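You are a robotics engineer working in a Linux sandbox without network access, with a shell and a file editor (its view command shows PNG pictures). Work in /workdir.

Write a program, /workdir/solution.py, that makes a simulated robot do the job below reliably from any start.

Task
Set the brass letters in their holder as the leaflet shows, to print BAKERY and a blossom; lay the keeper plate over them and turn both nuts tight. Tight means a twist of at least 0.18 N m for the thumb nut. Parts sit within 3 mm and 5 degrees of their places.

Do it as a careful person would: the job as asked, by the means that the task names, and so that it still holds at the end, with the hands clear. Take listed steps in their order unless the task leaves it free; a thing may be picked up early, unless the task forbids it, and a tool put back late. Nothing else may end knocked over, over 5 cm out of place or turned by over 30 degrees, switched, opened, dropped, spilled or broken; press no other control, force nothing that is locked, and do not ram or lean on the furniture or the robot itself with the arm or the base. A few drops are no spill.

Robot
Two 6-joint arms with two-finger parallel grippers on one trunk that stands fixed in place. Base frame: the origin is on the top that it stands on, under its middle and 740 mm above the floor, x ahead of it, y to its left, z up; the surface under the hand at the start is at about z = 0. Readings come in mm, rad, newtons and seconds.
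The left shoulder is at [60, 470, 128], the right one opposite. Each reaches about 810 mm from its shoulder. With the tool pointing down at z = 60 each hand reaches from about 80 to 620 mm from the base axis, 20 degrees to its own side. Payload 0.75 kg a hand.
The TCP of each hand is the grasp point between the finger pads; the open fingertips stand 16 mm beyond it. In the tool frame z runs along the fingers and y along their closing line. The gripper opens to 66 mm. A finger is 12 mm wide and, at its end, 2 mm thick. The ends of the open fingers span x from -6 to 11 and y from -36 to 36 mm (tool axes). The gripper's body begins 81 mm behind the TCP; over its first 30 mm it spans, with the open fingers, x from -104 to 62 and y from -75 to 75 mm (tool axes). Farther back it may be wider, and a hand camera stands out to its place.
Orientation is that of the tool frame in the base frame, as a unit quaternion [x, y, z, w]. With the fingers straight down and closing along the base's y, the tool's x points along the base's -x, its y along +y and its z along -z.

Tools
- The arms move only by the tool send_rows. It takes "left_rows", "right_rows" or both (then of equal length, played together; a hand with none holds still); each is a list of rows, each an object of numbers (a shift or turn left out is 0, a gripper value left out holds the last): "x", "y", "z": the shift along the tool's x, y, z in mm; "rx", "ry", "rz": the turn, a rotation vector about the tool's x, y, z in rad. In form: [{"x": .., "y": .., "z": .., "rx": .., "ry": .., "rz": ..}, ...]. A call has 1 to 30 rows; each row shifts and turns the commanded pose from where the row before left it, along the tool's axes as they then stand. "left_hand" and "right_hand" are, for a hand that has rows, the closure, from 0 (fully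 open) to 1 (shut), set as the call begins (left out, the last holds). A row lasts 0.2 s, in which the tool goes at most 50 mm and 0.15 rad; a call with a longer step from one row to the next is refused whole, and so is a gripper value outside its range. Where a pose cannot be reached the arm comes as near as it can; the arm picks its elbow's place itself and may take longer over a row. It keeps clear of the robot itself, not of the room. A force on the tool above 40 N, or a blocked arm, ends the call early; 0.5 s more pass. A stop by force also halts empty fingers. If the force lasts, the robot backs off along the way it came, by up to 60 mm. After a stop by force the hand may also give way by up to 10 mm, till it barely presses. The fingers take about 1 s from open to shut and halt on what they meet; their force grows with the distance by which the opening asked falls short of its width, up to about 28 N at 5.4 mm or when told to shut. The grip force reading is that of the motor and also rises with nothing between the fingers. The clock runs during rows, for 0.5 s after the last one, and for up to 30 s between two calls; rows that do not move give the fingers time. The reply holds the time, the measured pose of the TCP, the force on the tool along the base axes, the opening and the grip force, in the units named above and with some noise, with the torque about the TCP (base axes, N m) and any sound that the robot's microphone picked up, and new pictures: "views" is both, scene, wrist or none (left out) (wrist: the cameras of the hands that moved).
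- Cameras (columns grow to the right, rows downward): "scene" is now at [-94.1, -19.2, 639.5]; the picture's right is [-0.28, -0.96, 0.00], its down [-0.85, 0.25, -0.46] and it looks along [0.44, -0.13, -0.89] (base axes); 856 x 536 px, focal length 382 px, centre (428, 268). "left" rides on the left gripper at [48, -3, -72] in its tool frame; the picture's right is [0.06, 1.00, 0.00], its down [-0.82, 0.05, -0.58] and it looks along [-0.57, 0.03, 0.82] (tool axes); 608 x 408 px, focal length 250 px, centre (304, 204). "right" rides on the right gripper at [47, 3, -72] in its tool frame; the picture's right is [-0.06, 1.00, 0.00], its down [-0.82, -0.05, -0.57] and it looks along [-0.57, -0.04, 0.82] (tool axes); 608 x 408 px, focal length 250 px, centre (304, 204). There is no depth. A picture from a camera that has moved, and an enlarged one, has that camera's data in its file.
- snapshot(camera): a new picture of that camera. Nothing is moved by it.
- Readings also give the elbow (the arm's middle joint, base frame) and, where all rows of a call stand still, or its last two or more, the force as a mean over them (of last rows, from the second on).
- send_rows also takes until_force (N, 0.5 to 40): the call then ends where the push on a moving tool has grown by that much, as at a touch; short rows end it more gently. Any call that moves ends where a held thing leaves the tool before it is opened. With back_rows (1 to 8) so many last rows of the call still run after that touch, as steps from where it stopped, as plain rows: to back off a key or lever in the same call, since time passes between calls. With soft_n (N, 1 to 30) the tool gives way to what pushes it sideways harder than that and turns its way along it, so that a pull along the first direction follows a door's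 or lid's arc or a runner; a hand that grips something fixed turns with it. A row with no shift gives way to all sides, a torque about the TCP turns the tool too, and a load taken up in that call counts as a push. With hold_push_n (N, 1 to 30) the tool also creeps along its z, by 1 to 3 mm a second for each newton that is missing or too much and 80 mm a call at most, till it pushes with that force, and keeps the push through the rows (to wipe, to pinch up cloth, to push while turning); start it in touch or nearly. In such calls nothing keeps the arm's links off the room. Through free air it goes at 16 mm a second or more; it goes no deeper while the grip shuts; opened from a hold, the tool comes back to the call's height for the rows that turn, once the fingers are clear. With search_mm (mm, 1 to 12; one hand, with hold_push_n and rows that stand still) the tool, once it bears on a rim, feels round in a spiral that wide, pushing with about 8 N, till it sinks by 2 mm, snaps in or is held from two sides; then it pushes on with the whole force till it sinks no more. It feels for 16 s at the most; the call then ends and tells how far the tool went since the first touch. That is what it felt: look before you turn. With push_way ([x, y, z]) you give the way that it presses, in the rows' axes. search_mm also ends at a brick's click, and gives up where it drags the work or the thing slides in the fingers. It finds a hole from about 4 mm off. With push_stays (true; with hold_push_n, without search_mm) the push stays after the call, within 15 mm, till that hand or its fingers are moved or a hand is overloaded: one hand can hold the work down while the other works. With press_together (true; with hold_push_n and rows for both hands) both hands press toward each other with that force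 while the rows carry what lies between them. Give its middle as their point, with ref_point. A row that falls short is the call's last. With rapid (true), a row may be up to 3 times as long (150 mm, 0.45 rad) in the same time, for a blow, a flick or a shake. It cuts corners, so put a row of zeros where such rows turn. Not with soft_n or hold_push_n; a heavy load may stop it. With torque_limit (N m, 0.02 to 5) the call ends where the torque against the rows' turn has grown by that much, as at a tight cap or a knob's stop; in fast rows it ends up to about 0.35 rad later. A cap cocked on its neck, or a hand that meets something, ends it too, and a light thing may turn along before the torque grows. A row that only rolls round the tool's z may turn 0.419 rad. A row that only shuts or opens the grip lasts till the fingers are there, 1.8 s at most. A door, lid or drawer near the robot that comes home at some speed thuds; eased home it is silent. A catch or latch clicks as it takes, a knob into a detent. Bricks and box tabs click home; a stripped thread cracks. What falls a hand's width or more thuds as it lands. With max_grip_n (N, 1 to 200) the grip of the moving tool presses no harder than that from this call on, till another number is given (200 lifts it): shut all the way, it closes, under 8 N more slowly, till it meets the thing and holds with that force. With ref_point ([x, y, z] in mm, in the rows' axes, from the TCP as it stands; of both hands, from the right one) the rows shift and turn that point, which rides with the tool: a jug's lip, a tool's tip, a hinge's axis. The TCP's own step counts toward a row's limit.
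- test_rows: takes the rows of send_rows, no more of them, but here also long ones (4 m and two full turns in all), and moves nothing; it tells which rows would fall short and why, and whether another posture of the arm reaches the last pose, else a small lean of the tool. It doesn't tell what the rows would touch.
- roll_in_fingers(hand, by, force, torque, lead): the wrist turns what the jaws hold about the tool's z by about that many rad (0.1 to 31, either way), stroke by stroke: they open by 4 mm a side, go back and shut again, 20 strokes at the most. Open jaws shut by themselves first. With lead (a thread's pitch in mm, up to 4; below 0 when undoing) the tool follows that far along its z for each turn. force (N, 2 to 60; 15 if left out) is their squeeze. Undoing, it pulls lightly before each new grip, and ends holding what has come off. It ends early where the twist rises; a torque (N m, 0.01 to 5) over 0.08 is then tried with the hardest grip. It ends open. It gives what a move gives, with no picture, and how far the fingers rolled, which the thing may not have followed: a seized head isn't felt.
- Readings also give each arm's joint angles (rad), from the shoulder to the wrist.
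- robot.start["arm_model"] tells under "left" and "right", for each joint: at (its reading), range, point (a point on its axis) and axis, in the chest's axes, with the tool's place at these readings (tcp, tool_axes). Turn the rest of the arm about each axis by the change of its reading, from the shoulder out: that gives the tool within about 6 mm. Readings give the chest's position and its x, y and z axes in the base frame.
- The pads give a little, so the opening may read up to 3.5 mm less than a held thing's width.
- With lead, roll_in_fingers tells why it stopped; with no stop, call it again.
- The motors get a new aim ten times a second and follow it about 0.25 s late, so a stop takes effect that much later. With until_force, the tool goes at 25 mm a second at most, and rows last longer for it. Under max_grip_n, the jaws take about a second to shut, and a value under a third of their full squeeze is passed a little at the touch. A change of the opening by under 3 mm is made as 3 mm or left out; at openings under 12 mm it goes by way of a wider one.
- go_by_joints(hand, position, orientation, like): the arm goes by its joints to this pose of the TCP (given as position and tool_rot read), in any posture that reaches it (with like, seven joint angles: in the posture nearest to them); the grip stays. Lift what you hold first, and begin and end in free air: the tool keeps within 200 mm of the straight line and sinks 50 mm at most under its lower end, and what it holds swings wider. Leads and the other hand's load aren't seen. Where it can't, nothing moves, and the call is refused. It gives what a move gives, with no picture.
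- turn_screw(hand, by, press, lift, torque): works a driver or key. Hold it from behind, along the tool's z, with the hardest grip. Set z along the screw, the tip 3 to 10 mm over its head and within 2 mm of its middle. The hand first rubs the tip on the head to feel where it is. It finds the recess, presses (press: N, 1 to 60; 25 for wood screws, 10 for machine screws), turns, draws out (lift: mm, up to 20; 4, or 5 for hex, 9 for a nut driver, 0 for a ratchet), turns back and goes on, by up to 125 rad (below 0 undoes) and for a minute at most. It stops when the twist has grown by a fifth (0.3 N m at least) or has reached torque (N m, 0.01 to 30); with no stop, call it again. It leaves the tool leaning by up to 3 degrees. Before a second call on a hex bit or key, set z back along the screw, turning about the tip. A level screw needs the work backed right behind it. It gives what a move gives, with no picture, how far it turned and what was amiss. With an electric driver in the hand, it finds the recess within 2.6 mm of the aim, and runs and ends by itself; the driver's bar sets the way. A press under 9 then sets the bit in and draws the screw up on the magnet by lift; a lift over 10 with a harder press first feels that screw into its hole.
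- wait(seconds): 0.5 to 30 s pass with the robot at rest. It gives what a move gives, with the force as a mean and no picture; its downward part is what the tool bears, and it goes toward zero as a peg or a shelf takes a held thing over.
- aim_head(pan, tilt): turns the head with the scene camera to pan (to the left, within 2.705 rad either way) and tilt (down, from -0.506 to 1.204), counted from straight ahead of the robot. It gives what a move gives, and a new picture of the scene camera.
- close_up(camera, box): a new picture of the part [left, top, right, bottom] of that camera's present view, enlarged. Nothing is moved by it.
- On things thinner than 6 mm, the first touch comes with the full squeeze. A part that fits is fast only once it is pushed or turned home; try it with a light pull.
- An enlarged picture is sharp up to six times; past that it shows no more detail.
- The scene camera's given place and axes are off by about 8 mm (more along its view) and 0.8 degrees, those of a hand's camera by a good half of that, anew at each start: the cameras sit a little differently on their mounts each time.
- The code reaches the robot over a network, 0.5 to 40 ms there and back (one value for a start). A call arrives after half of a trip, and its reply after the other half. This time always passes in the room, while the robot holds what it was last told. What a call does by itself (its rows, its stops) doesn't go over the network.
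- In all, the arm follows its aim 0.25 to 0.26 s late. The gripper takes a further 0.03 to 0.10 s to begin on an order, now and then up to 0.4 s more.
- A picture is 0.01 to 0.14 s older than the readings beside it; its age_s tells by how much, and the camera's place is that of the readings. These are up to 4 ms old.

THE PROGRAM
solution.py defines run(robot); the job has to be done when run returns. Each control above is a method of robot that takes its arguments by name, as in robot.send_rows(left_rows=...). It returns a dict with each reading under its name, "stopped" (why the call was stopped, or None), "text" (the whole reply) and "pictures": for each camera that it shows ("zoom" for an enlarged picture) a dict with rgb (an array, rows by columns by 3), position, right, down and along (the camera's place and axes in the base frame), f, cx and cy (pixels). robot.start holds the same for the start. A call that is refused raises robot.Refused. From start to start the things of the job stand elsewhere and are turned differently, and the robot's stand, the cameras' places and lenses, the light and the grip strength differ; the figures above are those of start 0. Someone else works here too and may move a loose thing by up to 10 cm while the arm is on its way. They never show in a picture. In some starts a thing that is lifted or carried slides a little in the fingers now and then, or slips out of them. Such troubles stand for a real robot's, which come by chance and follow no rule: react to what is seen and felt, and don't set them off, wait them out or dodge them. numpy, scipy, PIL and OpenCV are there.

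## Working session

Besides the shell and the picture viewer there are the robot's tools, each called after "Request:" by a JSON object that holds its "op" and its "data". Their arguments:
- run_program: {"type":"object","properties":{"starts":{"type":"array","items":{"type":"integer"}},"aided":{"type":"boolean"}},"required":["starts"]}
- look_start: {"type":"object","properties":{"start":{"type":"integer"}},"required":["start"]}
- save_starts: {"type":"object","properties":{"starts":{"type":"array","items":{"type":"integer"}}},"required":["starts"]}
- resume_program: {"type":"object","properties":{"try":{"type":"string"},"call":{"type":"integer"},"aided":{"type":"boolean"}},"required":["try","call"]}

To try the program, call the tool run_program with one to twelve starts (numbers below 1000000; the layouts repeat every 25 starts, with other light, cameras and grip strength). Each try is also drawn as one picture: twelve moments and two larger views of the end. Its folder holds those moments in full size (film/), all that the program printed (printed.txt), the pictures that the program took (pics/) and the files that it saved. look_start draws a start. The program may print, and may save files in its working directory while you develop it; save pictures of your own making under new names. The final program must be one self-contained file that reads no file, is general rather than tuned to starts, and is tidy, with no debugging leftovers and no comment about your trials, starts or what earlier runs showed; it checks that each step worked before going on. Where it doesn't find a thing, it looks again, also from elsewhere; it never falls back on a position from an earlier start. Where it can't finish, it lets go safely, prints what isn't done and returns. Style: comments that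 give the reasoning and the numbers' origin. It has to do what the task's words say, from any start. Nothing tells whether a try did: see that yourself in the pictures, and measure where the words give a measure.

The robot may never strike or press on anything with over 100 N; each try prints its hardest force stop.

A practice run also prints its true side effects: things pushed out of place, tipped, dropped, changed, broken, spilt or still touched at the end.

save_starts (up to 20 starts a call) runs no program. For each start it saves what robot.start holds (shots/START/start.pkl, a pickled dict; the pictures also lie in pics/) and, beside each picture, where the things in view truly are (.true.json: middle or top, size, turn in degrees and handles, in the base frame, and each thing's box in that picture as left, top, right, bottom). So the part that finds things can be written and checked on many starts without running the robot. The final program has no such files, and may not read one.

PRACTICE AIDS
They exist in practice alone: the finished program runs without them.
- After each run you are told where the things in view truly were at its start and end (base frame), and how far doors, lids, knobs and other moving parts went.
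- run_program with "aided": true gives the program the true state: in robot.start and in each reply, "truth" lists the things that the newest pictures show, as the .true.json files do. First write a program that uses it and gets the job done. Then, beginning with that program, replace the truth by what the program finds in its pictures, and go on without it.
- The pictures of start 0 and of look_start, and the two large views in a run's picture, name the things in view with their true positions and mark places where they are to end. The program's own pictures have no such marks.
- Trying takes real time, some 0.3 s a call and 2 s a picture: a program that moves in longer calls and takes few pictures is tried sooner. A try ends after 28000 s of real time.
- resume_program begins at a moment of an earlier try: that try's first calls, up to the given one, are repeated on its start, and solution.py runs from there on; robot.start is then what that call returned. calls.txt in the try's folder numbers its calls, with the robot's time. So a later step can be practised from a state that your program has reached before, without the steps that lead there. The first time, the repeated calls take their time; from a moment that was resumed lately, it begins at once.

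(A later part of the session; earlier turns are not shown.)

```bash
cd /workdir && sed -n 1,330p src/p6_job.py
```

```text
# ---------------------------------------------------------------------------
# The job
# ---------------------------------------------------------------------------

SPARE = 7.0                             # gap at each finger as it comes down or lets go
EMPTY = 7.0                             # an opening under this holds none of the parts
TILTED = [8, 8, 8, 0.05, 0.05, 0.05]    # spread of a fit in a hand's picture
LEAN, LOW_LEAN = 0.75, 0.65             # then the gripper's body nearly touches the table: at a block, at a nut
TIGHT = 0.18                            # N m, as the task asks
FIRST_TURN = 1.2                        # a third of it already takes a nut into its thread
PITCH = 1.0                             # of the M6 thread


def grasp(part, spin=0, lean=0.0, middle=None):
    """The tool's pose in a part's axes, spun by some degrees and leaning about the closing line."""
    height = part.tips + 4 * abs(np.sin(lean))
    # A nut that is spun has to lie near the axis that the wrist rolls about.
    middle = middle or (1.5 if part.round and lean == 0 else PAD)
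    return shift(z=height) @ turn(z=np.radians(spin)) @ turn(y=lean) @ DOWN @ shift(-middle, 0, -TIP)


def righting(part, hold):
    """How to put down a part that is held so. A tipped block is turned back as far as the hand can
    lean, if that brings it within 0.4 rad of its next stable attitude, into which it then sinks."""
    angle = min(part.tipped, (LOW_LEAN if part in NUT.lying else LEAN) + np.arctan2(-hold[0, 2], -hold[2, 2]))
    useful = part.tipped and abs(hold[1, 1]) > 0.99 and angle > part.tipped - 0.4
    return part.resting(turn(y=-angle)) if useful else None


def span(part, hold):
    """The part's width between the fingers."""
    if part is KEEPER and abs(hold[1, 3]) > RAIL / 2:
        return PLATE[1] - WINDOW[1]
    return 2 * (part.grip[1] if part.round else np.abs(hold[:2, 1]) @ part.grip)


def room_for(arm, T, opening, boxes):
    """The room (mm) that arm and hand have to spare at the tool pose T; below 0 there is none."""
    reach = min(leeway(arm.side, T), leeway(arm.side, raised(T, CRUISE - T[2, 3])))
    if reach < 0:
        return reach - 100
    tips = [f[:4] + (f[4:8] - f[:4]) * s for f in fingers(opening) for s in (0, 0.3, 0.6, 1)]
    body, tips = carry(T, GRIPPER), carry(T, np.concatenate(tips))
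    return min(reach, body[:, 2].min() - 4, room(np.r_[body, tips], boxes)) if tips[:, 2].min() > 0 else -100


def room_to_take(arm, part, T, hold, boxes):
    return room_for(arm, T @ hold, span(part, hold) + 2 * SPARE, boxes)


class Job:
    def __init__(self, robot):
        self.link = Link(robot)
        self.left, self.right = Arm(self.link, "left"), Arm(self.link, "right")
        self.scene = Scene(self.link)
        self.tight = set()
        self.misses = collections.Counter()  # vain tries to take a thing, by the way of taking it
        self.variant = 0                # 1 or 2 after a failed step: then the hand looks from elsewhere

    # ----- getting about

    def travel(self, arm, goal):
        leaflet = shift(400) @ ACROSS if self.scene.leaflet is None else self.scene.leaflet
        arm.bend()
        arm.fly(arm.route(goal, leaflet))
        arm.leads = []

    def park(self, arm, inward=0):
        """Out to the side, where the hand hides nothing from the head camera."""
        y = SHOULDERS[arm.side][1]
        goal = shift(270, y - np.sign(y) * inward, 220) @ turn(z=np.pi) @ DOWN
        if apart(arm.tool, goal) > 20:
            self.travel(arm, goal)

    def prepare(self, arm):
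        """Calibrate the hand's camera; if the fingers don't show well, over another background."""
        for inward in (0, 60, 120, 180):
            if not arm.calibrated:
                self.park(arm, inward)
                arm.calibrate()
        self.park(arm)
        if not arm.calibrated:
            raise Trouble(f"the {arm.side} camera doesn't make out its fingers")
        # The robot tests a way with the fingers as they stand, so they stand about as they will at a part.
        if not 35 < arm.opening < 46:
            arm.set_opening(41)

    # ----- taking and putting down

    def sight(self, arm, part, T, first):
        """The part's pose near T, as the hand's camera sees it."""
        if part is LUMP:
            return arm.expected(T) if first else T
        view = arm.look(carry(T, (0, 0, part.top)), 1.0 if part is KEEPER else 2.5)
        lean = tilt(T)                  # of a keeper that fell
        if first and (part.round or part.tipped):
            # There is no glyph to search for, and polished faces may show light or dark.
            guesses = [T @ shift(x, y) for x in range(-16, 17, 4) for y in range(-16, 17, 4)]
            T = best_fit(view, part.edges, guesses, part.spread, 2, arm.hidden(view))[0]
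        elif first:
            T = search(view, part.mark, T, 18, 1.5, fan(9, 1.5))[0]
        T, quality = fit(view, part.edges, T, part.spread, 1.5, arm.hidden(view))
        if quality < 0.5 or abs(tilt(T) - lean) > 0.15:
            raise Trouble(f"the {part.name} is not where it was")
        return T if lean > 0.01 else arm.level(T)

    def reach(self, arm, part, T, hold):
        """Bring the open fingers down beside the part; returns its pose as the hand sees it."""
        above = part.top + 5 - carry(hold, (0, 0, TIP))[2]
        lookout = arm.aloft(T @ raised(hold, above + 20 + 10 * self.variant))
        self.travel(arm, raised(lookout, 5))
        arm.set_opening(span(part, hold) + 2 * SPARE)
        arm.settle(lookout)
        surveyed, T = T, self.sight(arm, part, T, True)
        arm.errors.append((surveyed, (T - surveyed)[:3, 3]))
        # Two pictures have to agree, or someone is just moving it.
        for _ in range(6):
            arm.settle(arm.aloft(T @ raised(hold, above)))
            before, T = T, self.sight(arm, part, T, False)
            if apart(before, T) < 2.5 and apart(arm.tool, arm.aloft(T @ raised(hold, above))) < 1.5:
                break
        else:
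            raise Trouble(f"the hand doesn't come to rest over the {part.name}")
        arm.move([T @ hold], 8)
        short = (arm.tool - T @ hold)[2, 3]
        if 1.5 < short < 5:             # so little is the joints' friction
            arm.command([raised(arm.aim, -short)], 4)
        if (arm.tool - T @ hold)[2, 3] > 3:
            raise Trouble(f"the fingers didn't get down beside the {part.name}")
        return T

    def pick(self, arm, part, T, hold):
        T = self.reach(arm, part, T, hold)
        arm.set_opening(0)
        # A block that is taken askew either stays so or turns square to the pads.
        skew = 0 if part.round else (heading(hold @ DOWN) + np.pi / 4) % (np.pi / 2) - np.pi / 4
        miss, skew = min((abs(span(part, turn(z=-a) @ hold) - 1.2 - arm.opening), a) for a in (0, skew))
        if miss > part.play:
            raise Trouble(f"the fingers missed the {part.name}")
        T = T @ turn(z=skew)
        arm.load, arm.grip, arm.source = part, inv(arm.tool) @ T, arm.tool
        arm.grip[1, 3] = inv(hold)[1, 3]  # the fingers centre it
        arm.rise(55)
        self.check_grip(arm)

    def check_grip(self, arm, view=None, down=False):
        """Measure anew how the load sits in the fingers: it may have slid."""
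        part = arm.load
        if arm.opening < EMPTY:
            arm.load = None
            raise Trouble(f"the {part.name} slipped out of the fingers")
        if part is LUMP:
            return
        if part is KEEPER:
            view = arm.look(carry(arm.tool, (-40, 0, TIP)), 2.0)  # only its far end tells its place lengthwise
        view = view or arm.look(carry(arm.tool, (4, 0, 10)), 2.5)
        # Of a block in the holder only the top shows, and it can only have been pushed up.
        edges, spread = (part.mark, [0.05, 0.3, 4, 1e-4, 1e-4, 0.01]) if down else (part.edges, part.spread)
        before, hidden = arm.held, arm.hidden(view, False)
        T, quality = fit(view, edges, before, spread, 1.5, hidden)
        if quality < 0.6 and not down:
            slid = [before @ shift(x, 0, z) @ turn(y=a) for x in (-4, 0, 4) for z in (0, -4) for a in fan(8, 8)]
            T, quality = best_fit(view, edges, slid, spread, 1.5, hidden)
        if quality < 0.45:
            raise Trouble(f"the {part.name} sits badly in the fingers")
        arm.grip = inv(arm.tool) @ T

    def let_go(self, arm):
        arm.set_opening(arm.opening + 2 * SPARE)
        arm.load = None
        arm.rise(45)

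    def put_down(self, arm, T):
        """Set the load down at T; with None, where it was taken from."""
        goal = arm.source if T is None else arm.expected(T) @ inv(arm.grip)
        self.travel(arm, arm.aloft(raised(goal, 40)))
        arm.settle(arm.aloft(raised(goal, 14)))
        # The table's height is known only to some millimetres: go down till the hand stays behind.
        for depth in range(-8, 15, 3):
            arm.move([raised(goal, -depth)], 8)
            if arm.tool[2, 3] > goal[2, 3] - depth + 3:
                break
        self.let_go(arm)

    def spot_for(self, uses, boxes):
        """A clear place on the table that suits all these uses: (arm, part, its attitude there, hold)."""
        def spare(S):
            least = 25
            for arm, part, attitude, hold in uses:
                if least > 0:
                    least = min(least, room_to_take(arm, part, S @ attitude, hold, boxes))
            return least

        spots = [shift(x, y) for x in range(60, 380, 15) for y in range(-375, 120, 15)]
        spots = [S @ turn(z=k * np.pi / 2) for S in spots if room(carry(S, oval(20, 20, 5)), boxes) > 3
                 for k in range(-1, 3)]
        spots.sort(key=lambda S: apart(S, shift(200, -100)) / 100 - spare(S))
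        return next((S for S in spots[:12] if spare(S) > 2 and all(
            arm.reaches(S @ attitude @ hold, self.scene.leaflet, 6) for arm, _, attitude, hold in uses)), None)

    def free_spot(self, arm, part, hold, boxes):
        """A pose in which this hand can put the part down and the right hand can take it well."""
        if part is KEEPER:
            spots = [self.scene.rest @ turn(z=a) for a in (0, np.pi)]
            return next((S for S in spots if arm.reaches(S @ hold, self.scene.leaflet, 6)), None)
        attitude = righting(part, hold)
        then = grasp(part, lean=LEAN if part.tipped and attitude is None else 0)
        attitude = shift() if attitude is None else attitude
        spot = self.spot_for([(arm, part, attitude, hold), (self.right, part, shift(), then)], boxes)
        return None if spot is None else spot @ attitude

    def ways(self, thing, boxes):
        """The ways of taking a thing that leave room, the plainest first."""
        part, found = thing.part, []
        # Leaning, the hand gets in beside a shoulder or the mast.
        leans = np.arange(-3, 4) * LEAN / 3
        for arm, spin, lean, at in itertools.product((self.right, self.left), part.spins, leans, part.handles):
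            own = spin % part.period    # the rest of the spin leaves the part as it is
            T, hold = thing.T @ turn(z=np.radians(spin - own)), nudge(at) @ grasp(part, own, lean)
            spare = room_to_take(arm, part, T, hold, boxes)
            if spare < -1.5:
                continue
            # Only the upright right hand, square to the thing, can go on to set it.
            direct = arm is self.right and part is not LUMP and not any((lean, own, *at[:2], at[3], part.tipped))
            key = (arm.side, spin, lean, at, *np.round(thing.blob[:2, 3] / 20))
            # Costs count as millimetres of room; what costs 40 is a last resort.
            costs = (15 * (not direct), 12 * abs(lean), abs((own + 45) % 90 - 45) / 2, 10 * self.misses[key],
                     norm(np.multiply(at[:4], (0.1, 0.3, 1, 40))), abs(wrap(heading(T @ hold @ DOWN) + np.pi / 2)) / 2,
                     40 * (righting(part, hold) is None), 40 * (spare < 0), -min(spare, 6))
            found.append((sum(costs), key, arm, T, hold, direct))
        return [way[1:] for way in sorted(found, key=lambda way: way[0])]

    def fetch(self, thing):
        """Get the thing into the right hand; False if it first had to be put within its reach."""
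        self.scene.vain.append(thing.blob)
        if len(self.scene.vain) % 3 == 0 and thing.part is not KEEPER:
            # Missed twice: it doesn't lie as it seems to.
            thing = Thing(LUMP, self.scene.ground(thing.blob), thing.blob)
        self.scene.loose = [other for other in self.scene.loose if apart(other.blob, thing.blob) > 12]
        part, boxes = thing.part, self.scene.obstacles(keeper=thing.part is not KEEPER)
        for play, (key, arm, T, hold, direct) in itertools.product((7, 2), self.ways(thing, boxes)[:50]):
            if not arm.reaches(arm.expected(T) @ hold, self.scene.leaflet, play):
                continue
            spot = None if direct else self.free_spot(arm, part, hold, boxes)
            if direct or spot is not None:
                self.misses[key] += 1
                try:
                    self.pick(arm, part, T, hold)
                except Shortfall:
                    self.scene.vain.pop()  # that is no sign that it lies otherwise
                    raise
                self.misses.clear()
                self.scene.vain.clear()
                if not direct:
                    self.put_down(arm, spot)
                return direct
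        raise Trouble(f"no hand can get at the {part.name}")

    # ----- blocks and keeper

    def sight_holder(self, arm, view, holder, first):
        """The holder's pose from its own edges and the glyphs that are set."""
        seated, hidden = self.scene.seated, arm.hidden(view)
        glyphs = [placed(T, part.mark) for part, T in seated]
        if first and seated:
            holder = search(view, np.concatenate(glyphs), holder, 18, 1.5, fan(6, 1))[0]
        elif first:
            holder = search(view, HOLDER.mark[HOLDER.mark[:, 0, 0] > 40], holder, 18, 0.8, fan(6, 1))[0]
            holder = fit(view, HOLDER.mark, holder, TILTED, 2.5, hidden)[0]
        edges = placed(self.scene.cover, KEEPER.edges) if self.scene.covered else HOLDER.edges
        edges = edges[view.shows(carry(holder, edges[:, 0]))]
        behind = view.cover([carry(holder @ T, solid) for part, T in seated for solid in part.solids])
        edges = edges[behind[tuple(view.project(carry(holder, edges[:, 0]))[:, ::-1].astype(int).T)] == 0]
        # The arm's tilt error hardly changes over a short way, and one picture tells it only to a degree.
        spread, slack = (TILTED, 2) if first else ([3, 3, 3, 0.003, 0.003, 0.02], 1.2)
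        # Only the pocket's end and a stud tell an empty holder's place lengthwise; the load may have hidden them.
        guesses = [holder @ shift(x) for x in ((0,) if seated or first else (0, -3, 3, -6, 6))]
        holder, quality = best_fit(view, np.concatenate([edges, *glyphs]), guesses, spread, slack, hidden)
        if quality < 0.4:
            raise Trouble("the hand's camera doesn't make out the holder")
        return arm.level(holder, heading(self.scene.holder))

    def observe(self, arm, holder, first=False, down=False):
        """Load and holder from one picture, so that the arm's errors drop out."""
        view = arm.look(carry(arm.tool, (14, 0, 20)), 1.0 if first else 2.0)
        self.check_grip(arm, None if first else view, down)
        return self.sight_holder(arm, view, holder, first)

    def approach(self, arm, place):
        """Carry the load to this place in the holder's axes; returns the holder as the hand sees it."""
        goal = raised(self.scene.holder @ place @ inv(arm.grip), 6 * self.variant)
        self.travel(arm, raised(goal, 10))
        arm.settle(goal)
        return self.observe(arm, self.scene.holder, True)

    def align(self, arm, holder, place, tolerance):
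        """Correct until all corners of the load are within the tolerance (along, across) of this place."""
        corners = arm.load.body
        for _ in range(8):
            arm.settle(holder @ place @ inv(arm.grip))
            holder = self.observe(arm, holder)
            if (np.abs(carry(inv(holder @ place) @ arm.held, corners) - corners)[:, :2] < tolerance).all():
                break
        return holder

    def set_block(self, thing):
        if not self.fetch(thing):
            return
        arm, place = self.right, slot(self.scene.seated, thing.part)

        def tool_at(x, z):
            return holder @ place @ shift(x, 0, z) @ inv(arm.grip)

        # An empty holder is known by its end, which shows only from further along.
        holder = self.approach(arm, place @ shift(0 if self.scene.seated else 40, 0, RELIEF + 14))
        for _ in range(4):
            # The whole row has 1.5 mm of play. So each block comes down beside its neighbour and, once
            # its foot is in, pushes the row together: the soft joints turn 4 mm too far into some 5 N.
            # The last has to lean on its neighbour before it meets the rim.
            holder = self.align(arm, holder, place @ shift(-2.5, 0, RELIEF + 4), (1.5, 0.8))
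            entry = [(2.5, DEPTH + 4), (3, DEPTH)] if thing.part is LINE[-1] else [(-1, DEPTH + 1), (0, 3)]
            arm.move([tool_at(*at) for at in [(-2.5, RELIEF - 3), *entry, (4, 2.5), (3, 0), (2, -2)]], 4)
            holder = self.observe(arm, holder, down=True)
            if (inv(holder @ place) @ arm.held)[2, 3] < DEPTH / 2.5:
                return self.let_go(arm)
            # Up and away from the neighbour, so as not to drag it along.
            arm.move([tool_at(-5, 6), tool_at(-5, RELIEF + 14)], 10)
        raise Trouble(f"the {thing.part.name} doesn't go home")

    def sink_keeper(self, arm, holder, goal):
```

```bash
cd /workdir && sed -n 330,590p src/p6_job.py
```

```text
    def sink_keeper(self, arm, holder, goal):
        """Lower the keeper over the blocks; True if both its ends got past their faces."""
        def ends():
            return carry(inv(self.observe(arm, holder)) @ arm.held, [(WINDOW[0], 0, 0), (-WINDOW[0], 0, 0)])[:, 2]

        # In short stages: pressed onto the blocks with 10 N it would twist out of the fingers.
        for z in (10, 7, 4):
            arm.move([raised(goal, z)], 4)
            if arm.tool[2, 3] > goal[2, 3] + z + 2.5 and arm.lift < -6:
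                break
        right, left = ends()
        if abs(right - left) > 4:
            # One end hangs on its block. The other is on its stud, which limits a push lengthwise.
            push = shift(*holder[:3, 0] * 12 * np.sign(right - left))
            arm.move([raised(goal, 4), push @ raised(goal, 4), raised(goal, 4)], 4)
            right, left = ends()
        return max(right, left) < FACE - DEPTH - 3.5

    def examine_keeper(self, T):
        """The pose of a keeper that fell or was moved. It may lean on something, which shows only from close by."""
        boxes = self.scene.obstacles()
        planes = [self.scene.seen_at(T, z) @ turn(x=a) @ turn(y=b)
                  for z in (6, 18, 30) for a in fan(40, 10) for b in fan(6, 6)]
        # From over one end, it shows whole between the open fingers.
        for arm, y, x, spin in itertools.product((self.right, self.left), (0, -40, 40), (85, 50), (0, np.pi)):
            lookout = shift(*T[:2, 3], CRUISE + 10 * self.variant) @ turn(z=heading(T) + spin) @ shift(x, y) @ DOWN
            if room_for(arm, lookout, OPEN, boxes) > 0 and arm.reaches(lookout, self.scene.leaflet, 4):
                self.travel(arm, lookout)
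                arm.set_opening(OPEN)
                view = arm.look(T[:3, 3], 1.0)
                guesses = [search(view, KEEPER.mark, plane, (25, 40), 0.6, fan(6, 2))[0] for plane in planes]
                found, quality = best_fit(view, KEEPER_ENDS, guesses, [8, 8, 8, 0.1, 0.1, 0.1], 3, arm.hidden(view))
                self.park(arm)
                if quality > 0.74:
                    return found
        raise Trouble("no hand's camera makes out how the keeper lies")

    def lay_keeper(self):
        arm, scene = self.right, self.scene
        if norm(carry(scene.keeper, KEEPER.body) - carry(scene.rest, KEEPER.body), axis=1).max() > 5:
            scene.place_keeper(self.examine_keeper(scene.keeper))
        if not self.fetch(Thing(KEEPER, scene.keeper, scene.keeper)):
            return
        # Its holes clear the studs by 1 mm and its window the row by 1.2 mm: aim between the two. Seen at
        # a slant, its rounded edges put it 1.2 mm too far off. The wrist rolls 0.007 rad on as it sinks.
        middle = shift(-1.2, np.mean([T[1, 3] for _, T in self.scene.seated]) / 2) @ turn(z=-0.007)
        holder = self.approach(arm, raised(middle, RELIEF - DEPTH + 13))
        for aside in (0, 0, -1.2, 1.2, -0.6, 0.6):
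            place = shift(aside) @ middle
            holder = self.align(arm, holder, raised(place, RELIEF - DEPTH + 3), (0.7, 0.9))
            goal = holder @ place @ inv(arm.grip)
            if self.sink_keeper(arm, holder, goal):
                arm.move([raised(goal, 2)], 4)
                return self.let_go(arm)
            arm.draw_up(18)
        raise Trouble("the keeper doesn't go home")

    # ----- the nuts

    def sweep(self, arm, x):
        """The headings, first and last, between which the hand can turn a nut on this stud."""
        stud = shift(*carry(self.scene.holder, (x, 0, THICK)))
        outward = np.arctan2(*(stud[:2, 3] - SHOULDERS[arm.side][:2])[::-1])
        tall = [box for box in self.scene.obstacles() if box[1][2] > 50]
        runs = itertools.groupby(outward - np.arange(0.4, 5.9, 0.1),
                                 lambda a: room_for(arm, stud @ turn(z=a) @ grasp(NUT), OPEN, tall) > 0)
        headings = max((list(run) for free, run in runs if free), key=len, default=[])
        if len(headings) < 20:
            raise Trouble("the hand has no room to turn the nut")
        return headings[3 * self.variant], headings[-1]

    def sight_stud(self, arm, holder, x):
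        """The place of a stud's tip in the holder's axes, as this hand sees both."""
        view = arm.look(carry(holder, (x, 0, STUD_TOP)), 4)
        guesses = [holder @ shift(x + a, b) for a in np.arange(-4.5, 5, 1.5) for b in (-1.5, 0, 1.5)]
        T, quality = best_fit(view, STUD_TIP, guesses, LEVEL, 0.5)
        if quality < 0.58:
            raise Trouble("the stud's tip is not in sight")
        return shift(*carry(inv(holder) @ T, (0, 0, STUD_TOP)))

    def stays(self, arm):
        """True if the nut between the fingers stands a light pull; else it is lifted off its stud."""
        arm.load = None                 # in its thread it must not be carried off: the holder would come along
        down, level = arm.aim, arm.tool[2, 3]
        # The first 8 mm or so of a lift only take up the joints' friction, which reads as 3 to 5 N.
        # The holder would come up from about 12 N on.
        for lift in range(4, 30, 2):
            arm.command([raised(down, lift)], 4)
            if arm.lift > 8:
                break
            if arm.tool[2, 3] > level + 5:
                arm.load = NUT
                arm.rise(20)
                return False
        arm.command([raised(down, 2)], 6)
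        return True

    def catches(self, arm, tip):
        """Lower the nut on the stud's tip and turn it a little; True if it then stays there."""
        # It sinks by 1.1 mm to the thread; the rest of the way presses it there with some 6 N.
        arm.move([tip @ shift(z=-2.7) @ inv(arm.grip)], 3)
        axis, arm.load = shift(*arm.held[:3, 3]), None
        arm.command([axis @ turn(z=-a) @ inv(axis) @ arm.aim for a in np.arange(0.1, FIRST_TURN, 0.1)], 3)
        return self.stays(arm)

    def turn_over(self, arm):
        """A nut takes the thread from one side only, and both look alike. From one lean to the
        other the hand turns it by 80 degrees, so it is stood on its rim halfway."""
        stages = [(part, grasp(part, lean=LEAN), part.resting(turn(y=-LEAN - LOW_LEAN))) for part in (NUT, *NUT.lying)]
        uses = [(arm, part, attitude, hold) for part, hold, turned in stages for attitude in (turned, shift())]
        spot = self.spot_for([*uses, (arm, NUT, shift(), inv(arm.grip))], self.scene.obstacles())
        if spot is None:
            raise Trouble("there is no room to turn the nut over")
        self.put_down(arm, spot)
        for part, hold, turned in stages:
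            self.pick(arm, part, spot, hold)
            self.put_down(arm, spot @ turned)

    def start_nut(self, thing, x):
        """Set a nut on its stud and give it a first turn, so that it stays there."""
        if not self.fetch(thing):
            return
        arm = self.right
        first, last = self.sweep(arm, x)
        # Along the row, the glyphs show between the fingers.
        along = np.clip(-np.pi / 2 - 0.15 * self.variant, last + FIRST_TURN, first)
        facing = turn(z=along - heading(self.scene.holder))
        # First from where the glyphs show; then from beside the stud, which the nut would hide.
        holder = self.approach(arm, shift(x - np.sign(x) * 30, 0, STUD_TOP + 18) @ facing)
        arm.settle(holder @ shift(x, 0, STUD_TOP + 10) @ facing @ shift(-17) @ inv(arm.grip))
        holder = self.observe(arm, holder)
        tip = self.sight_stud(arm, holder, x) @ facing
        # The chamfer takes the nut from 1.2 mm off; if it didn't, try round about.
        for aside in ((0.4, 0), (0.4, 0), (1.6, 0), (-0.8, 0), (0.4, 1.2), (0.4, -1.2)):
            holder = self.align(arm, holder, tip @ shift(*aside, 3), (0.5, 0.5))
            if self.catches(arm, holder @ tip @ shift(*aside)):
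                return self.let_go(arm)
            if tilt(DOWN @ arm.grip) > 0.1:
                raise Trouble("the nut has tilted in the fingers")
        self.turn_over(arm)
        raise Trouble("the nut didn't catch its thread")

    def grip_nut(self, arm):
        arm.set_opening(0)
        if not 2 * NUT_RADIUS - 4 < arm.opening < 2 * NUT_RADIUS + 2:
            raise Trouble("the fingers missed the nut")

    def run_down(self, arm, T, sweep):
        """Spin the nut at T down to the keeper, in strokes of this angle; returns where it then is."""
        hold = grasp(SET_NUT)
        T = self.reach(arm, SET_NUT, T, hold)
        start = arm.wrist
        for _ in range(int(9 * 2 * np.pi / sweep) + 2):  # 7 mm of thread, and some to spare
            self.grip_nut(arm)
            seated = arm.roll(sweep - (arm.wrist - start), 0.2, TIGHT * 0.8)
            sunk = PITCH * (arm.wrist - start) / (2 * np.pi)
            if seated:
                self.let_go(arm)
                return raised(T, -sunk)
            self.tight.clear()          # the keeper may settle, so the other nut is tried again
            arm.set_opening(2 * NUT_RADIUS + 2 * SPARE)
            arm.roll(start - arm.wrist, 0.4)
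            arm.command([raised(arm.aim, -sunk)], 5)
            # Fingertips that sank onto the keeper would rub there and feign a tight nut.
            T = self.sight(arm, SET_NUT, raised(T, -sunk), False)
            if apart(arm.tool, T @ hold) > 3 or not -2.5 < (arm.tool - T @ hold)[2, 3] < 1.5:
                arm.move([raised(arm.tool, 30)], 15)
                T = self.reach(arm, SET_NUT, T, hold)
        self.grip_nut(arm)
        arm.grip = inv(hold)
        if not self.stays(arm):
            self.turn_over(arm)
        raise Trouble("the nut didn't come down")

    def tighten(self, x):
        arm = self.right
        first, last = self.sweep(arm, x)
        T = self.run_down(arm, shift(*self.scene.nuts[x][:3, 3]) @ turn(z=first), first - last)
        # The last twist: slowly, and on the middle of the pads, where they slip at 0.012 N m per newton of
        # grip. The stop on torque leaves the joints' friction out. A weak grip gets a smaller margin.
        for margin in (1.6, 1.4, 1.2, 1.1, 1.0):
            T = self.reach(arm, SET_NUT, T, grasp(SET_NUT, middle=PAD))
            self.grip_nut(arm)
            tight = arm.roll(0.6, 0.02, margin * TIGHT, PAD)
            self.let_go(arm)
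            if tight:
                return self.tight.add(x)
        raise Trouble("the nut doesn't get tight")

    # ----- the whole

    def undone(self):
        scene = self.scene
        steps = [f"set the {part.name}" for part in LINE[len(scene.seated):]]
        steps += [] if scene.covered else ["lay the keeper on"]
        for x, side in ((STUD, "right"), (-STUD, "left")):
            # A nut that is down shows 5 mm over the holder, one that is just started 12 mm.
            down = x in scene.nuts and scene.nuts[x][2, 3] < HOLDER_TOP + 9
            steps += [] if down and x in self.tight else [f"tighten the {side} nut"]
        return steps

    def step(self):
        """Do the first thing that the survey shows to be undone."""
        scene = self.scene
        x = STUD if "tighten the right nut" in self.undone() else -STUD
        if len(scene.seated) < len(LINE):
            self.set_block(scene.find(LINE[len(scene.seated)]))
        elif not scene.covered:
            self.lay_keeper()
        elif x in scene.nuts:
            self.tighten(x)
        else:
            self.start_nut(scene.find(NUT, 2 - len(scene.nuts)), x)

    def withdraw(self, arm):
        """Put down what the hand still holds, and park it."""
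        if arm.load is not None and arm.opening > EMPTY:
            arm.rise(np.clip(CRUISE - arm.tool[2, 3], 0, 35))
            self.put_down(arm, self.free_spot(arm, arm.load, inv(arm.grip), self.scene.obstacles()))
        elif arm.shut:
            self.let_go(arm)
        self.park(arm)

    def abandon(self, arm):
        """The last resort: lower the load where it is, till it touches, and let go."""
        if arm.load is not None:
            with contextlib.suppress(Trouble):
                arm.command([raised(arm.aim, -arm.held[2, 3] - 10)], 8, until_force=10)
        self.let_go(arm)

    def run(self):
        setbacks = Trouble, self.link.robot.Refused, ValueError, cv2.error  # the last two: a fit that ran wild
        rounds = collections.Counter()  # by the steps that are left
        while max(rounds.values(), default=0) < 12:
            try:
                for arm in (self.left, self.right):
                    self.withdraw(arm)
                    self.prepare(arm)
                self.scene.survey()
                if not self.undone():
                    return print("Done.")
                self.step()
                self.variant = 0
            except setbacks as trouble:
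                print(f"Trying again: {trouble}.")
                self.variant = (self.variant + 1) % 3
            rounds[tuple(self.undone())] += 1
        for arm in (self.left, self.right):
            try:
                self.withdraw(arm)
            except setbacks:
                with contextlib.suppress(*setbacks):
                    self.abandon(arm)
        print("Not done: " + ", ".join(self.undone()))


def run(robot):
    Job(robot).run()
```

```bash
cd /workdir && cat src/p4_scene.py
```

```text
# ---------------------------------------------------------------------------
# The survey with the head camera
# ---------------------------------------------------------------------------

class Trouble(Exception):
    """A check failed: let go safely, look at the table again and carry on."""


class Shortfall(Trouble):
    """A pose was out of the arm's reach."""


class Link:
    """The robot, with its newest readings."""

    def __init__(self, robot):
        self.robot, self.readings = robot, dict(robot.start)

    def call(self, name, **arguments):
        reply = getattr(self.robot, name)(**arguments)
        self.readings.update(reply)
        return reply

    def close_up(self, camera, whole, point, zoom):
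        """An enlarged view round a point; whole is that camera's plain view."""
        full = np.array([whole.width, whole.height])
        corner = np.clip(whole.project(point) - full / zoom / 2, 0, full - full / zoom)
        box = [float(v) for v in (*corner, *(corner + full / zoom))]
        return View(self.call("close_up", camera=camera, box=box)["pictures"]["zoom"], whole.T)


class Thing:
    """Something loose: its part (None if unknown), its pose, and where its blob showed."""

    def __init__(self, part, T, blob):
        self.part, self.T, self.blob = part, T, blob


# The robot's own base plates and mast foot, by which the camera's mounting is corrected.
RIM = np.array([(-55, 415.5, 0), (-28, 415.5, 0), (18, 369.4, 0), (104, 369.4, 0), (166, 432.8, 0), (166, 520, 0)])
PLATES = np.r_[edge(RIM[::-1], DARK, 3, closed=False), edge(RIM * (1, -1, 1), DARK, 3, closed=False)]
MAST_FOOT = edge(oval(50, 50, 41, 32)[np.arange(-10, 11)], GREY_ON_TABLE, 3, closed=False)
LEAFLET = 210, 141                      # half sides; it leans back by 20 degrees from its lower edge
LEAFLET_FACE = turn(x=np.radians(70)) @ shift(y=LEAFLET[1])
LEAFLET_FOOT = edge([(LEAFLET[0], 0, 0), (-LEAFLET[0], 0, 0)], BRIGHT, 3, closed=False)
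HEAD_POSES = [(-0.05, 1.2), (0.6, 1.2), (-0.7, 1.2), (0.0, 0.9)]  # the first shows the whole table
ACROSS = turn(z=-np.pi / 2)             # x to the robot's right, y ahead
LEVEL = [10, 10, 1e-3, 1e-5, 1e-5, 0.1]  # spread of a fit for what lies flat at a known height


def fan(half_angle, step):
    return np.radians(np.arange(-half_angle, half_angle + step / 2, step))


def slot(seated, part):
    """Where the next block belongs in the holder: hard against its neighbour."""
    end = seated[-1][1][0, 3] - seated[-1][0].half[0] if seated else POCKET[0]
    return shift(end - part.half[0], 0, -DEPTH)


class Scene:
    def __init__(self, link):
        self.link = link
        self.view = self.correction = self.holder = self.leaflet = self.rest = self.keeper = self.cover = None
        self.loose, self.seated, self.nuts, self.covered = [], [], {}, False
        self.clutter = None             # blobs that were unknown from the start, such as a table leg
        self.vain = []                  # blobs that a hand went for since it last got hold of something
        self.firsts, self.earlier = {}, None  # the first picture of each state of the work, and of the present one

    def look(self, pan, tilt):
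        self.view = View(self.link.call("aim_head", pan=pan, tilt=tilt)["pictures"]["scene"])
        if self.correction is None:
            self.correction = self.calibrate(self.view)
        self.view.T = self.view.T @ self.correction

    def survey(self):
        for head in HEAD_POSES:
            self.look(*head)
            if self.find_holder() and self.find_keeper():
                self.inspect_holder()
                state = len(self.seated), self.covered, len(self.nuts)
                self.earlier = self.firsts.setdefault(state, (self.view.log, self.view.T))
                return self.find_loose()
        raise Trouble("the holder or its keeper is not in sight")

    @staticmethod
    def calibrate(view):
        # The plates are 740 mm apart, so an error in the camera's height has to be searched for too.
        guesses = [search(view, PLATES, shift(z=z), 35, 0.4, fan(3, 0.5))[0] for z in range(-50, 51, 10)]
        # Fitted in the camera's own axes, in which its mounting errors are given.
        edges, spread = placed(inv(view.T), np.r_[PLATES, MAST_FOOT]), [8, 8, 12, 0.015, 0.015, 0.015]
        T, quality = best_fit(view, edges, [T @ view.T for T in guesses], spread, 6, prior=view.T)
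        if quality < 0.6:
            raise Trouble("the robot's base is not in sight")
        return inv(T) @ view.T

    def zoom(self, T, zoom):
        return self.link.close_up("scene", self.view, T[:3, 3], zoom)

    def seen_at(self, T, z):
        """Where the thing is that shows at T, if its height is z."""
        return pose(self.view.at_height(self.view.project(T[:3, 3]), z), T[:3, :3])

    def find_holder(self):
        if self.holder is None:
            middle = shift(250, -60) @ ACROSS
            self.leaflet = search(self.view, LEAFLET_FOOT, middle @ shift(y=150), (260, 150), 0.4, fan(35, 1))[0]
            holder, score = search(self.view, HOLDER.mark, raised(middle, HOLDER_TOP), (260, 220), 0.4, fan(88, 2))
            self.holder = holder if score > 0.5 else None
        return self.holder is not None

    def find_keeper(self):
        # If it fell and leans, it shows narrower or wider. The search stops short of the leaflet's pictures of it.
        marks = [placed(np.diag([1, width, 1, 1]), KEEPER.mark) for width in (1, 0.8, 0.6, 1.12)]
        start = shift(215, -60, REST_TOP) @ ACROSS
        T, score = best([search(self.view, mark, start, (330, 170), 0.4, fan(88, 2)) for mark in marks])
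        if score < 0.4:
            return False
        view = self.zoom(T, 1600 / self.view.f)
        T = search(view, KEEPER.mark, T, 12, 1.2, fan(3, 0.5))[0]
        # It lies on the table, its rest, the holder or the blocks. Its length in the picture tells which.
        heights = 0, REST_TOP, HOLDER_TOP, HOLDER_TOP - DEPTH + RELIEF
        self.keeper = best_fit(view, KEEPER_OUTLINE, [self.seen_at(T, z) for z in heights], LEVEL, 1.5)[0]
        if self.rest is None:
            self.rest = self.keeper
        return True

    def place_keeper(self, T):
        """T tells how the keeper leans, but a hand saw it, which is some millimetres and degrees off."""
        view = self.zoom(T, 1600 / self.view.f)
        found = search(view, KEEPER.mark, T, 14, 1.2, fan(8, 0.5))[0]
        self.keeper = fit(view, KEEPER_OUTLINE, self.seen_at(found, T[2, 3]), [10, 10, 2, 1e-5, 1e-5, 0.1], 1.5)[0]

    def inspect_holder(self):
        """Which blocks are set, and whether keeper and nuts are on."""
        view = self.zoom(self.holder, 1600 / self.view.f)  # takes in some 350 mm
        self.holder = fit(view, HOLDER.mark, self.holder, LEVEL, 3)[0]
        self.covered = False
        if abs(carry(inv(self.holder), self.keeper[:3, 3])[1]) > 45 or apart(self.keeper, self.holder) > 200:
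            self.holder = fit(view, HOLDER.edges, self.holder, LEVEL, 0.7)[0]
        else:
            # A keeper that rides on the blocks would show 5 mm too far ahead.
            keeper = fit(view, KEEPER_OUTLINE, self.seen_at(self.keeper, HOLDER_TOP), LEVEL, 3)[0]
            if norm(carry(keeper, KEEPER.body) - carry(self.holder, KEEPER.body), axis=1).max() < 3:
                self.keeper, self.cover, self.covered = keeper, inv(self.holder) @ keeper, True
            elif len(self.seated) == len(LINE):
                self.nuts = {}
                return                  # it hides the row
        self.seated = []
        for part in LINE:
            T, score = search(view, part.mark, self.holder @ slot(self.seated, part), (6, 4), 2, fan(4, 2))
            T = inv(self.holder) @ fit(view, part.mark, T, LEVEL, 0.5)[0]
            # The camera looks in at a slant, so a block that stands proud shows too far ahead.
            if score < 0.65 or abs(T[1, 3]) > 1.6:
                break
            self.seated.append((part, T))
        self.nuts = {}
        for x in (STUD, -STUD) if self.covered else ():
            # Slide the outline up the stud to the height at which it fits best.
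            T, score = best(search(view, SET_NUT.mark, self.holder @ shift(x, 0, z), 1.5, 2, [0])
                            for z in range(4, 16, 2))
            if score > 0.55:
                self.nuts[x] = fit(view, SET_NUT.mark, T, [0.05, 0.05, 5, 1e-5, 1e-5, 1e-5], 0.7,
                                   prior=self.holder @ shift(x, 0, THICK))[0]

    def blobs(self, masks):
        """Places where one of the masks holds something of a block's size."""
        plane, half, scale = shift(185, -70, 10), (300, 560), 0.5
        flat = self.view.flat(np.dstack(masks).astype(np.float32), plane, half, scale)
        spot = (cv2.GaussianBlur(flat, (0, 0), 6 * scale) - cv2.GaussianBlur(flat, (0, 0), 18 * scale)).max(2)
        peaks = (spot == cv2.dilate(spot, np.ones((13, 13)))) & (spot > 0.38)
        # A peak on the border is something large that is cut off there.
        return [shift(*(plane[:2, 3] + (at[::-1] + 1) / scale - half)) for at in np.argwhere(peaks[1:-1, 1:-1])]

    def colours(self):
        """Masks of what hasn't the table's hue, and of brass, which lacks blue even more than wood does."""
        hue = cv2.GaussianBlur(self.view.log[..., [0, 2]] - self.view.log[..., [1]], (0, 0), 0.8)
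        hue -= np.median(self.view.flat(hue, shift(180), (180, 330), 0.2).reshape(-1, 2), 0)
        return np.array([norm(hue, axis=2) > 0.2, hue[..., 1] < -0.33])

    def table_blobs(self):
        known = [carry(self.holder, np.r_[oblong(*HOLDER.half, -HOLDER_TOP), oblong(*HOLDER.half, -10)]),
                 carry(self.keeper, KEEPER.body), carry(self.rest, oblong(75, 28, -5)),
                 carry(self.leaflet @ LEAFLET_FACE, oblong(*LEAFLET))]
        return self.blobs(self.colours() & (self.view.cover(known) == 0))

    def fresh_blobs(self):
        """What has turned up since this step began. The grain changes the log by some 0.03."""
        change = np.abs(cv2.GaussianBlur(self.view.log - self.view.turned(*self.earlier), (0, 0), 0.8)).max(2)
        return self.blobs(self.colours() & (change > 0.12))

    def find_loose(self):
        before, self.loose = self.loose, []
        for blob in self.table_blobs():
            same = [thing for thing in before if apart(thing.blob, blob) < 5]
            self.loose.append(same[0] if same else Thing(*self.identify(blob), blob))
        if self.clutter is None:
            self.clutter = [thing.blob for thing in self.loose if thing.part is None]

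    def identify(self, blob):
        view = self.zoom(blob @ shift(z=10), 6)
        T, score = search(view, NUT.mark, blob, 14, 2, [0])
        if score > 0.5:
            return NUT, fit(view, NUT.edges, T, LEVEL, 0.7)[0]
        found = [(*search(view, part.mark, blob, 14, 2, fan(177, 6)), part) for part in BLOCKS.values()]
        # Weighted by length, or F would fit on every E and P on every R.
        T, score, part = max(found, key=lambda f: f[1] * np.sqrt(len(f[2].mark)))
        # The blossom looks the same every 60 degrees; its block doesn't.
        spins = fan(60, 60) if part is BLOCKS["blossom"] else [0]
        T, quality = best_fit(view, part.edges, [T @ turn(z=a) for a in spins], LEVEL, 0.7)
        return (part, T) if score > 0.7 and quality > 0.6 else (None, blob)

    def identify_tipped(self, blob, block):
        view = self.zoom(blob @ shift(z=10), 6)
        guesses = [blob @ shift(x, y) @ turn(z=a) for x in (-4, 0, 4) for y in (-4, 0, 4) for a in fan(170, 20)]
        spread = [4, 4, 1e-3, 1e-5, 1e-5, 0.2]
        T, quality, part = best((*best_fit(view, part.edges, guesses, spread, 2), part) for part in block.lying)
        return (part, T) if quality > 0.6 else (None, blob)

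    def ground(self, blob):
        """Where the thing is that makes this blob: on the keeper, the holder or the table."""
        for top in (self.keeper @ shift(z=THICK), self.holder):
            T = raised(self.seen_at(raised(blob, 10), top[2, 3] + 10), -10)
            if (np.abs(carry(inv(top), T[:3, 3]))[:2] < (PLATE[0], 30)).all():
                return T
        return blob

    def find_fallen(self, wanted):
        """It may lie tipped over or on something. If no outline fits, it is the likeliest unknown thing."""
        def besides(blobs, others):
            return [blob for blob in blobs if all(apart(blob, other) > 12 for other in others)]

        def doubt(thing):
            # A keeper that was only jolted makes new blobs too, and its corner looks like a block's.
            share = self.view.flat(brass, raised(thing.blob, 10), (10, 10), 0.5).mean()
            tries = len(self.vain) - len(besides(self.vain, [thing.blob]))
            return ((share if wanted is NUT else -share) + 0.5 * (thing.part is LUMP) + 0.3 * tries
                    + apart(thing.blob, self.holder) / 2000)

        blobs = [thing.blob for thing in self.loose if thing.part is None]
        blobs += besides(self.fresh_blobs(), [thing.blob for thing in self.loose])
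        brass, found = self.colours()[1].astype(np.float32), []
        for blob in besides(blobs, self.clutter):
            part, T = self.identify(self.ground(blob))
            if part is None and wanted.lying:
                part, T = self.identify_tipped(T, wanted)
            if part is wanted or part in wanted.lying:
                found.append(Thing(part, T, blob))
            # Nothing is carried beyond the shoulders. A nut on its stud may be in its thread: it isn't pulled at.
            elif part is None and abs(T[1, 3]) < 500 and besides([T], [self.holder @ shift(x) for x in (STUD, -STUD)]):
                found.append(Thing(LUMP, T, blob))
        return min(found, key=doubt, default=None)

    def seek(self, wanted):
        """Look again from other sides."""
        for head in HEAD_POSES[1:]:
            self.look(*head)
            for blob in self.table_blobs():
                part, T = self.identify(blob)
                if part is wanted:
                    return Thing(part, T, blob)
        return None

    def find(self, part, count=1):
        """One of so many like parts that should be loose. One that fell comes first: it may be in the way."""
        found = [thing for thing in self.loose if thing.part is part]
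        stray = self.find_fallen(part) if len(found) < count else None
        if not found and (stray is None or stray.part is LUMP):
            stray = self.seek(part) or stray
        if not found and stray is None:
            raise Trouble(f"the {part.name} is not in sight")
        return stray or min(found, key=lambda thing: thing.T[1, 3])

    def obstacles(self, keeper=True):
        """Boxes (pose of the middle, half sides) with the room to be left round each."""
        boxes = [(shift(z=350), (0, 0, 350), 33 + 6), (shift(), (0, 0, 0), 66)]  # the mast and its foot
        boxes += [(shift(*shoulder[:2], 60), (0, 0, 60), 85) for shoulder in SHOULDERS.values()]
        boxes.append((self.leaflet @ LEAFLET_FACE @ shift(z=-100), (*LEAFLET, 100), 15))  # with all behind it
        boxes.append((self.holder @ shift(z=-15), (*HOLDER.half, 8), 3))
        boxes.append((self.holder @ shift(z=-10), (PLATE[0], 26, 10), 2))
        boxes += [(self.holder @ shift(x), (13, 13, STUD_TOP + NUT_TOP), 2) for x in (STUD, -STUD)]
        boxes += [(self.holder @ T, (*part.half, part.top), 2) for part, T in self.seated]
        # The rest: two bars, joined by a low strip.
        boxes += [(self.rest @ shift(x, 0, -7), (7, 28, 7), 3) for x in (68, -68)]
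        boxes.append((self.rest @ shift(z=-11.5), (68, 10, 2.5), 2))
        if keeper:
            boxes.append((self.keeper, (*PLATE, THICK), 3))
        for thing in self.loose:
            part = thing.part or LUMP
            boxes.append((thing.T, (*part.half, part.top), 2))
        return boxes
```

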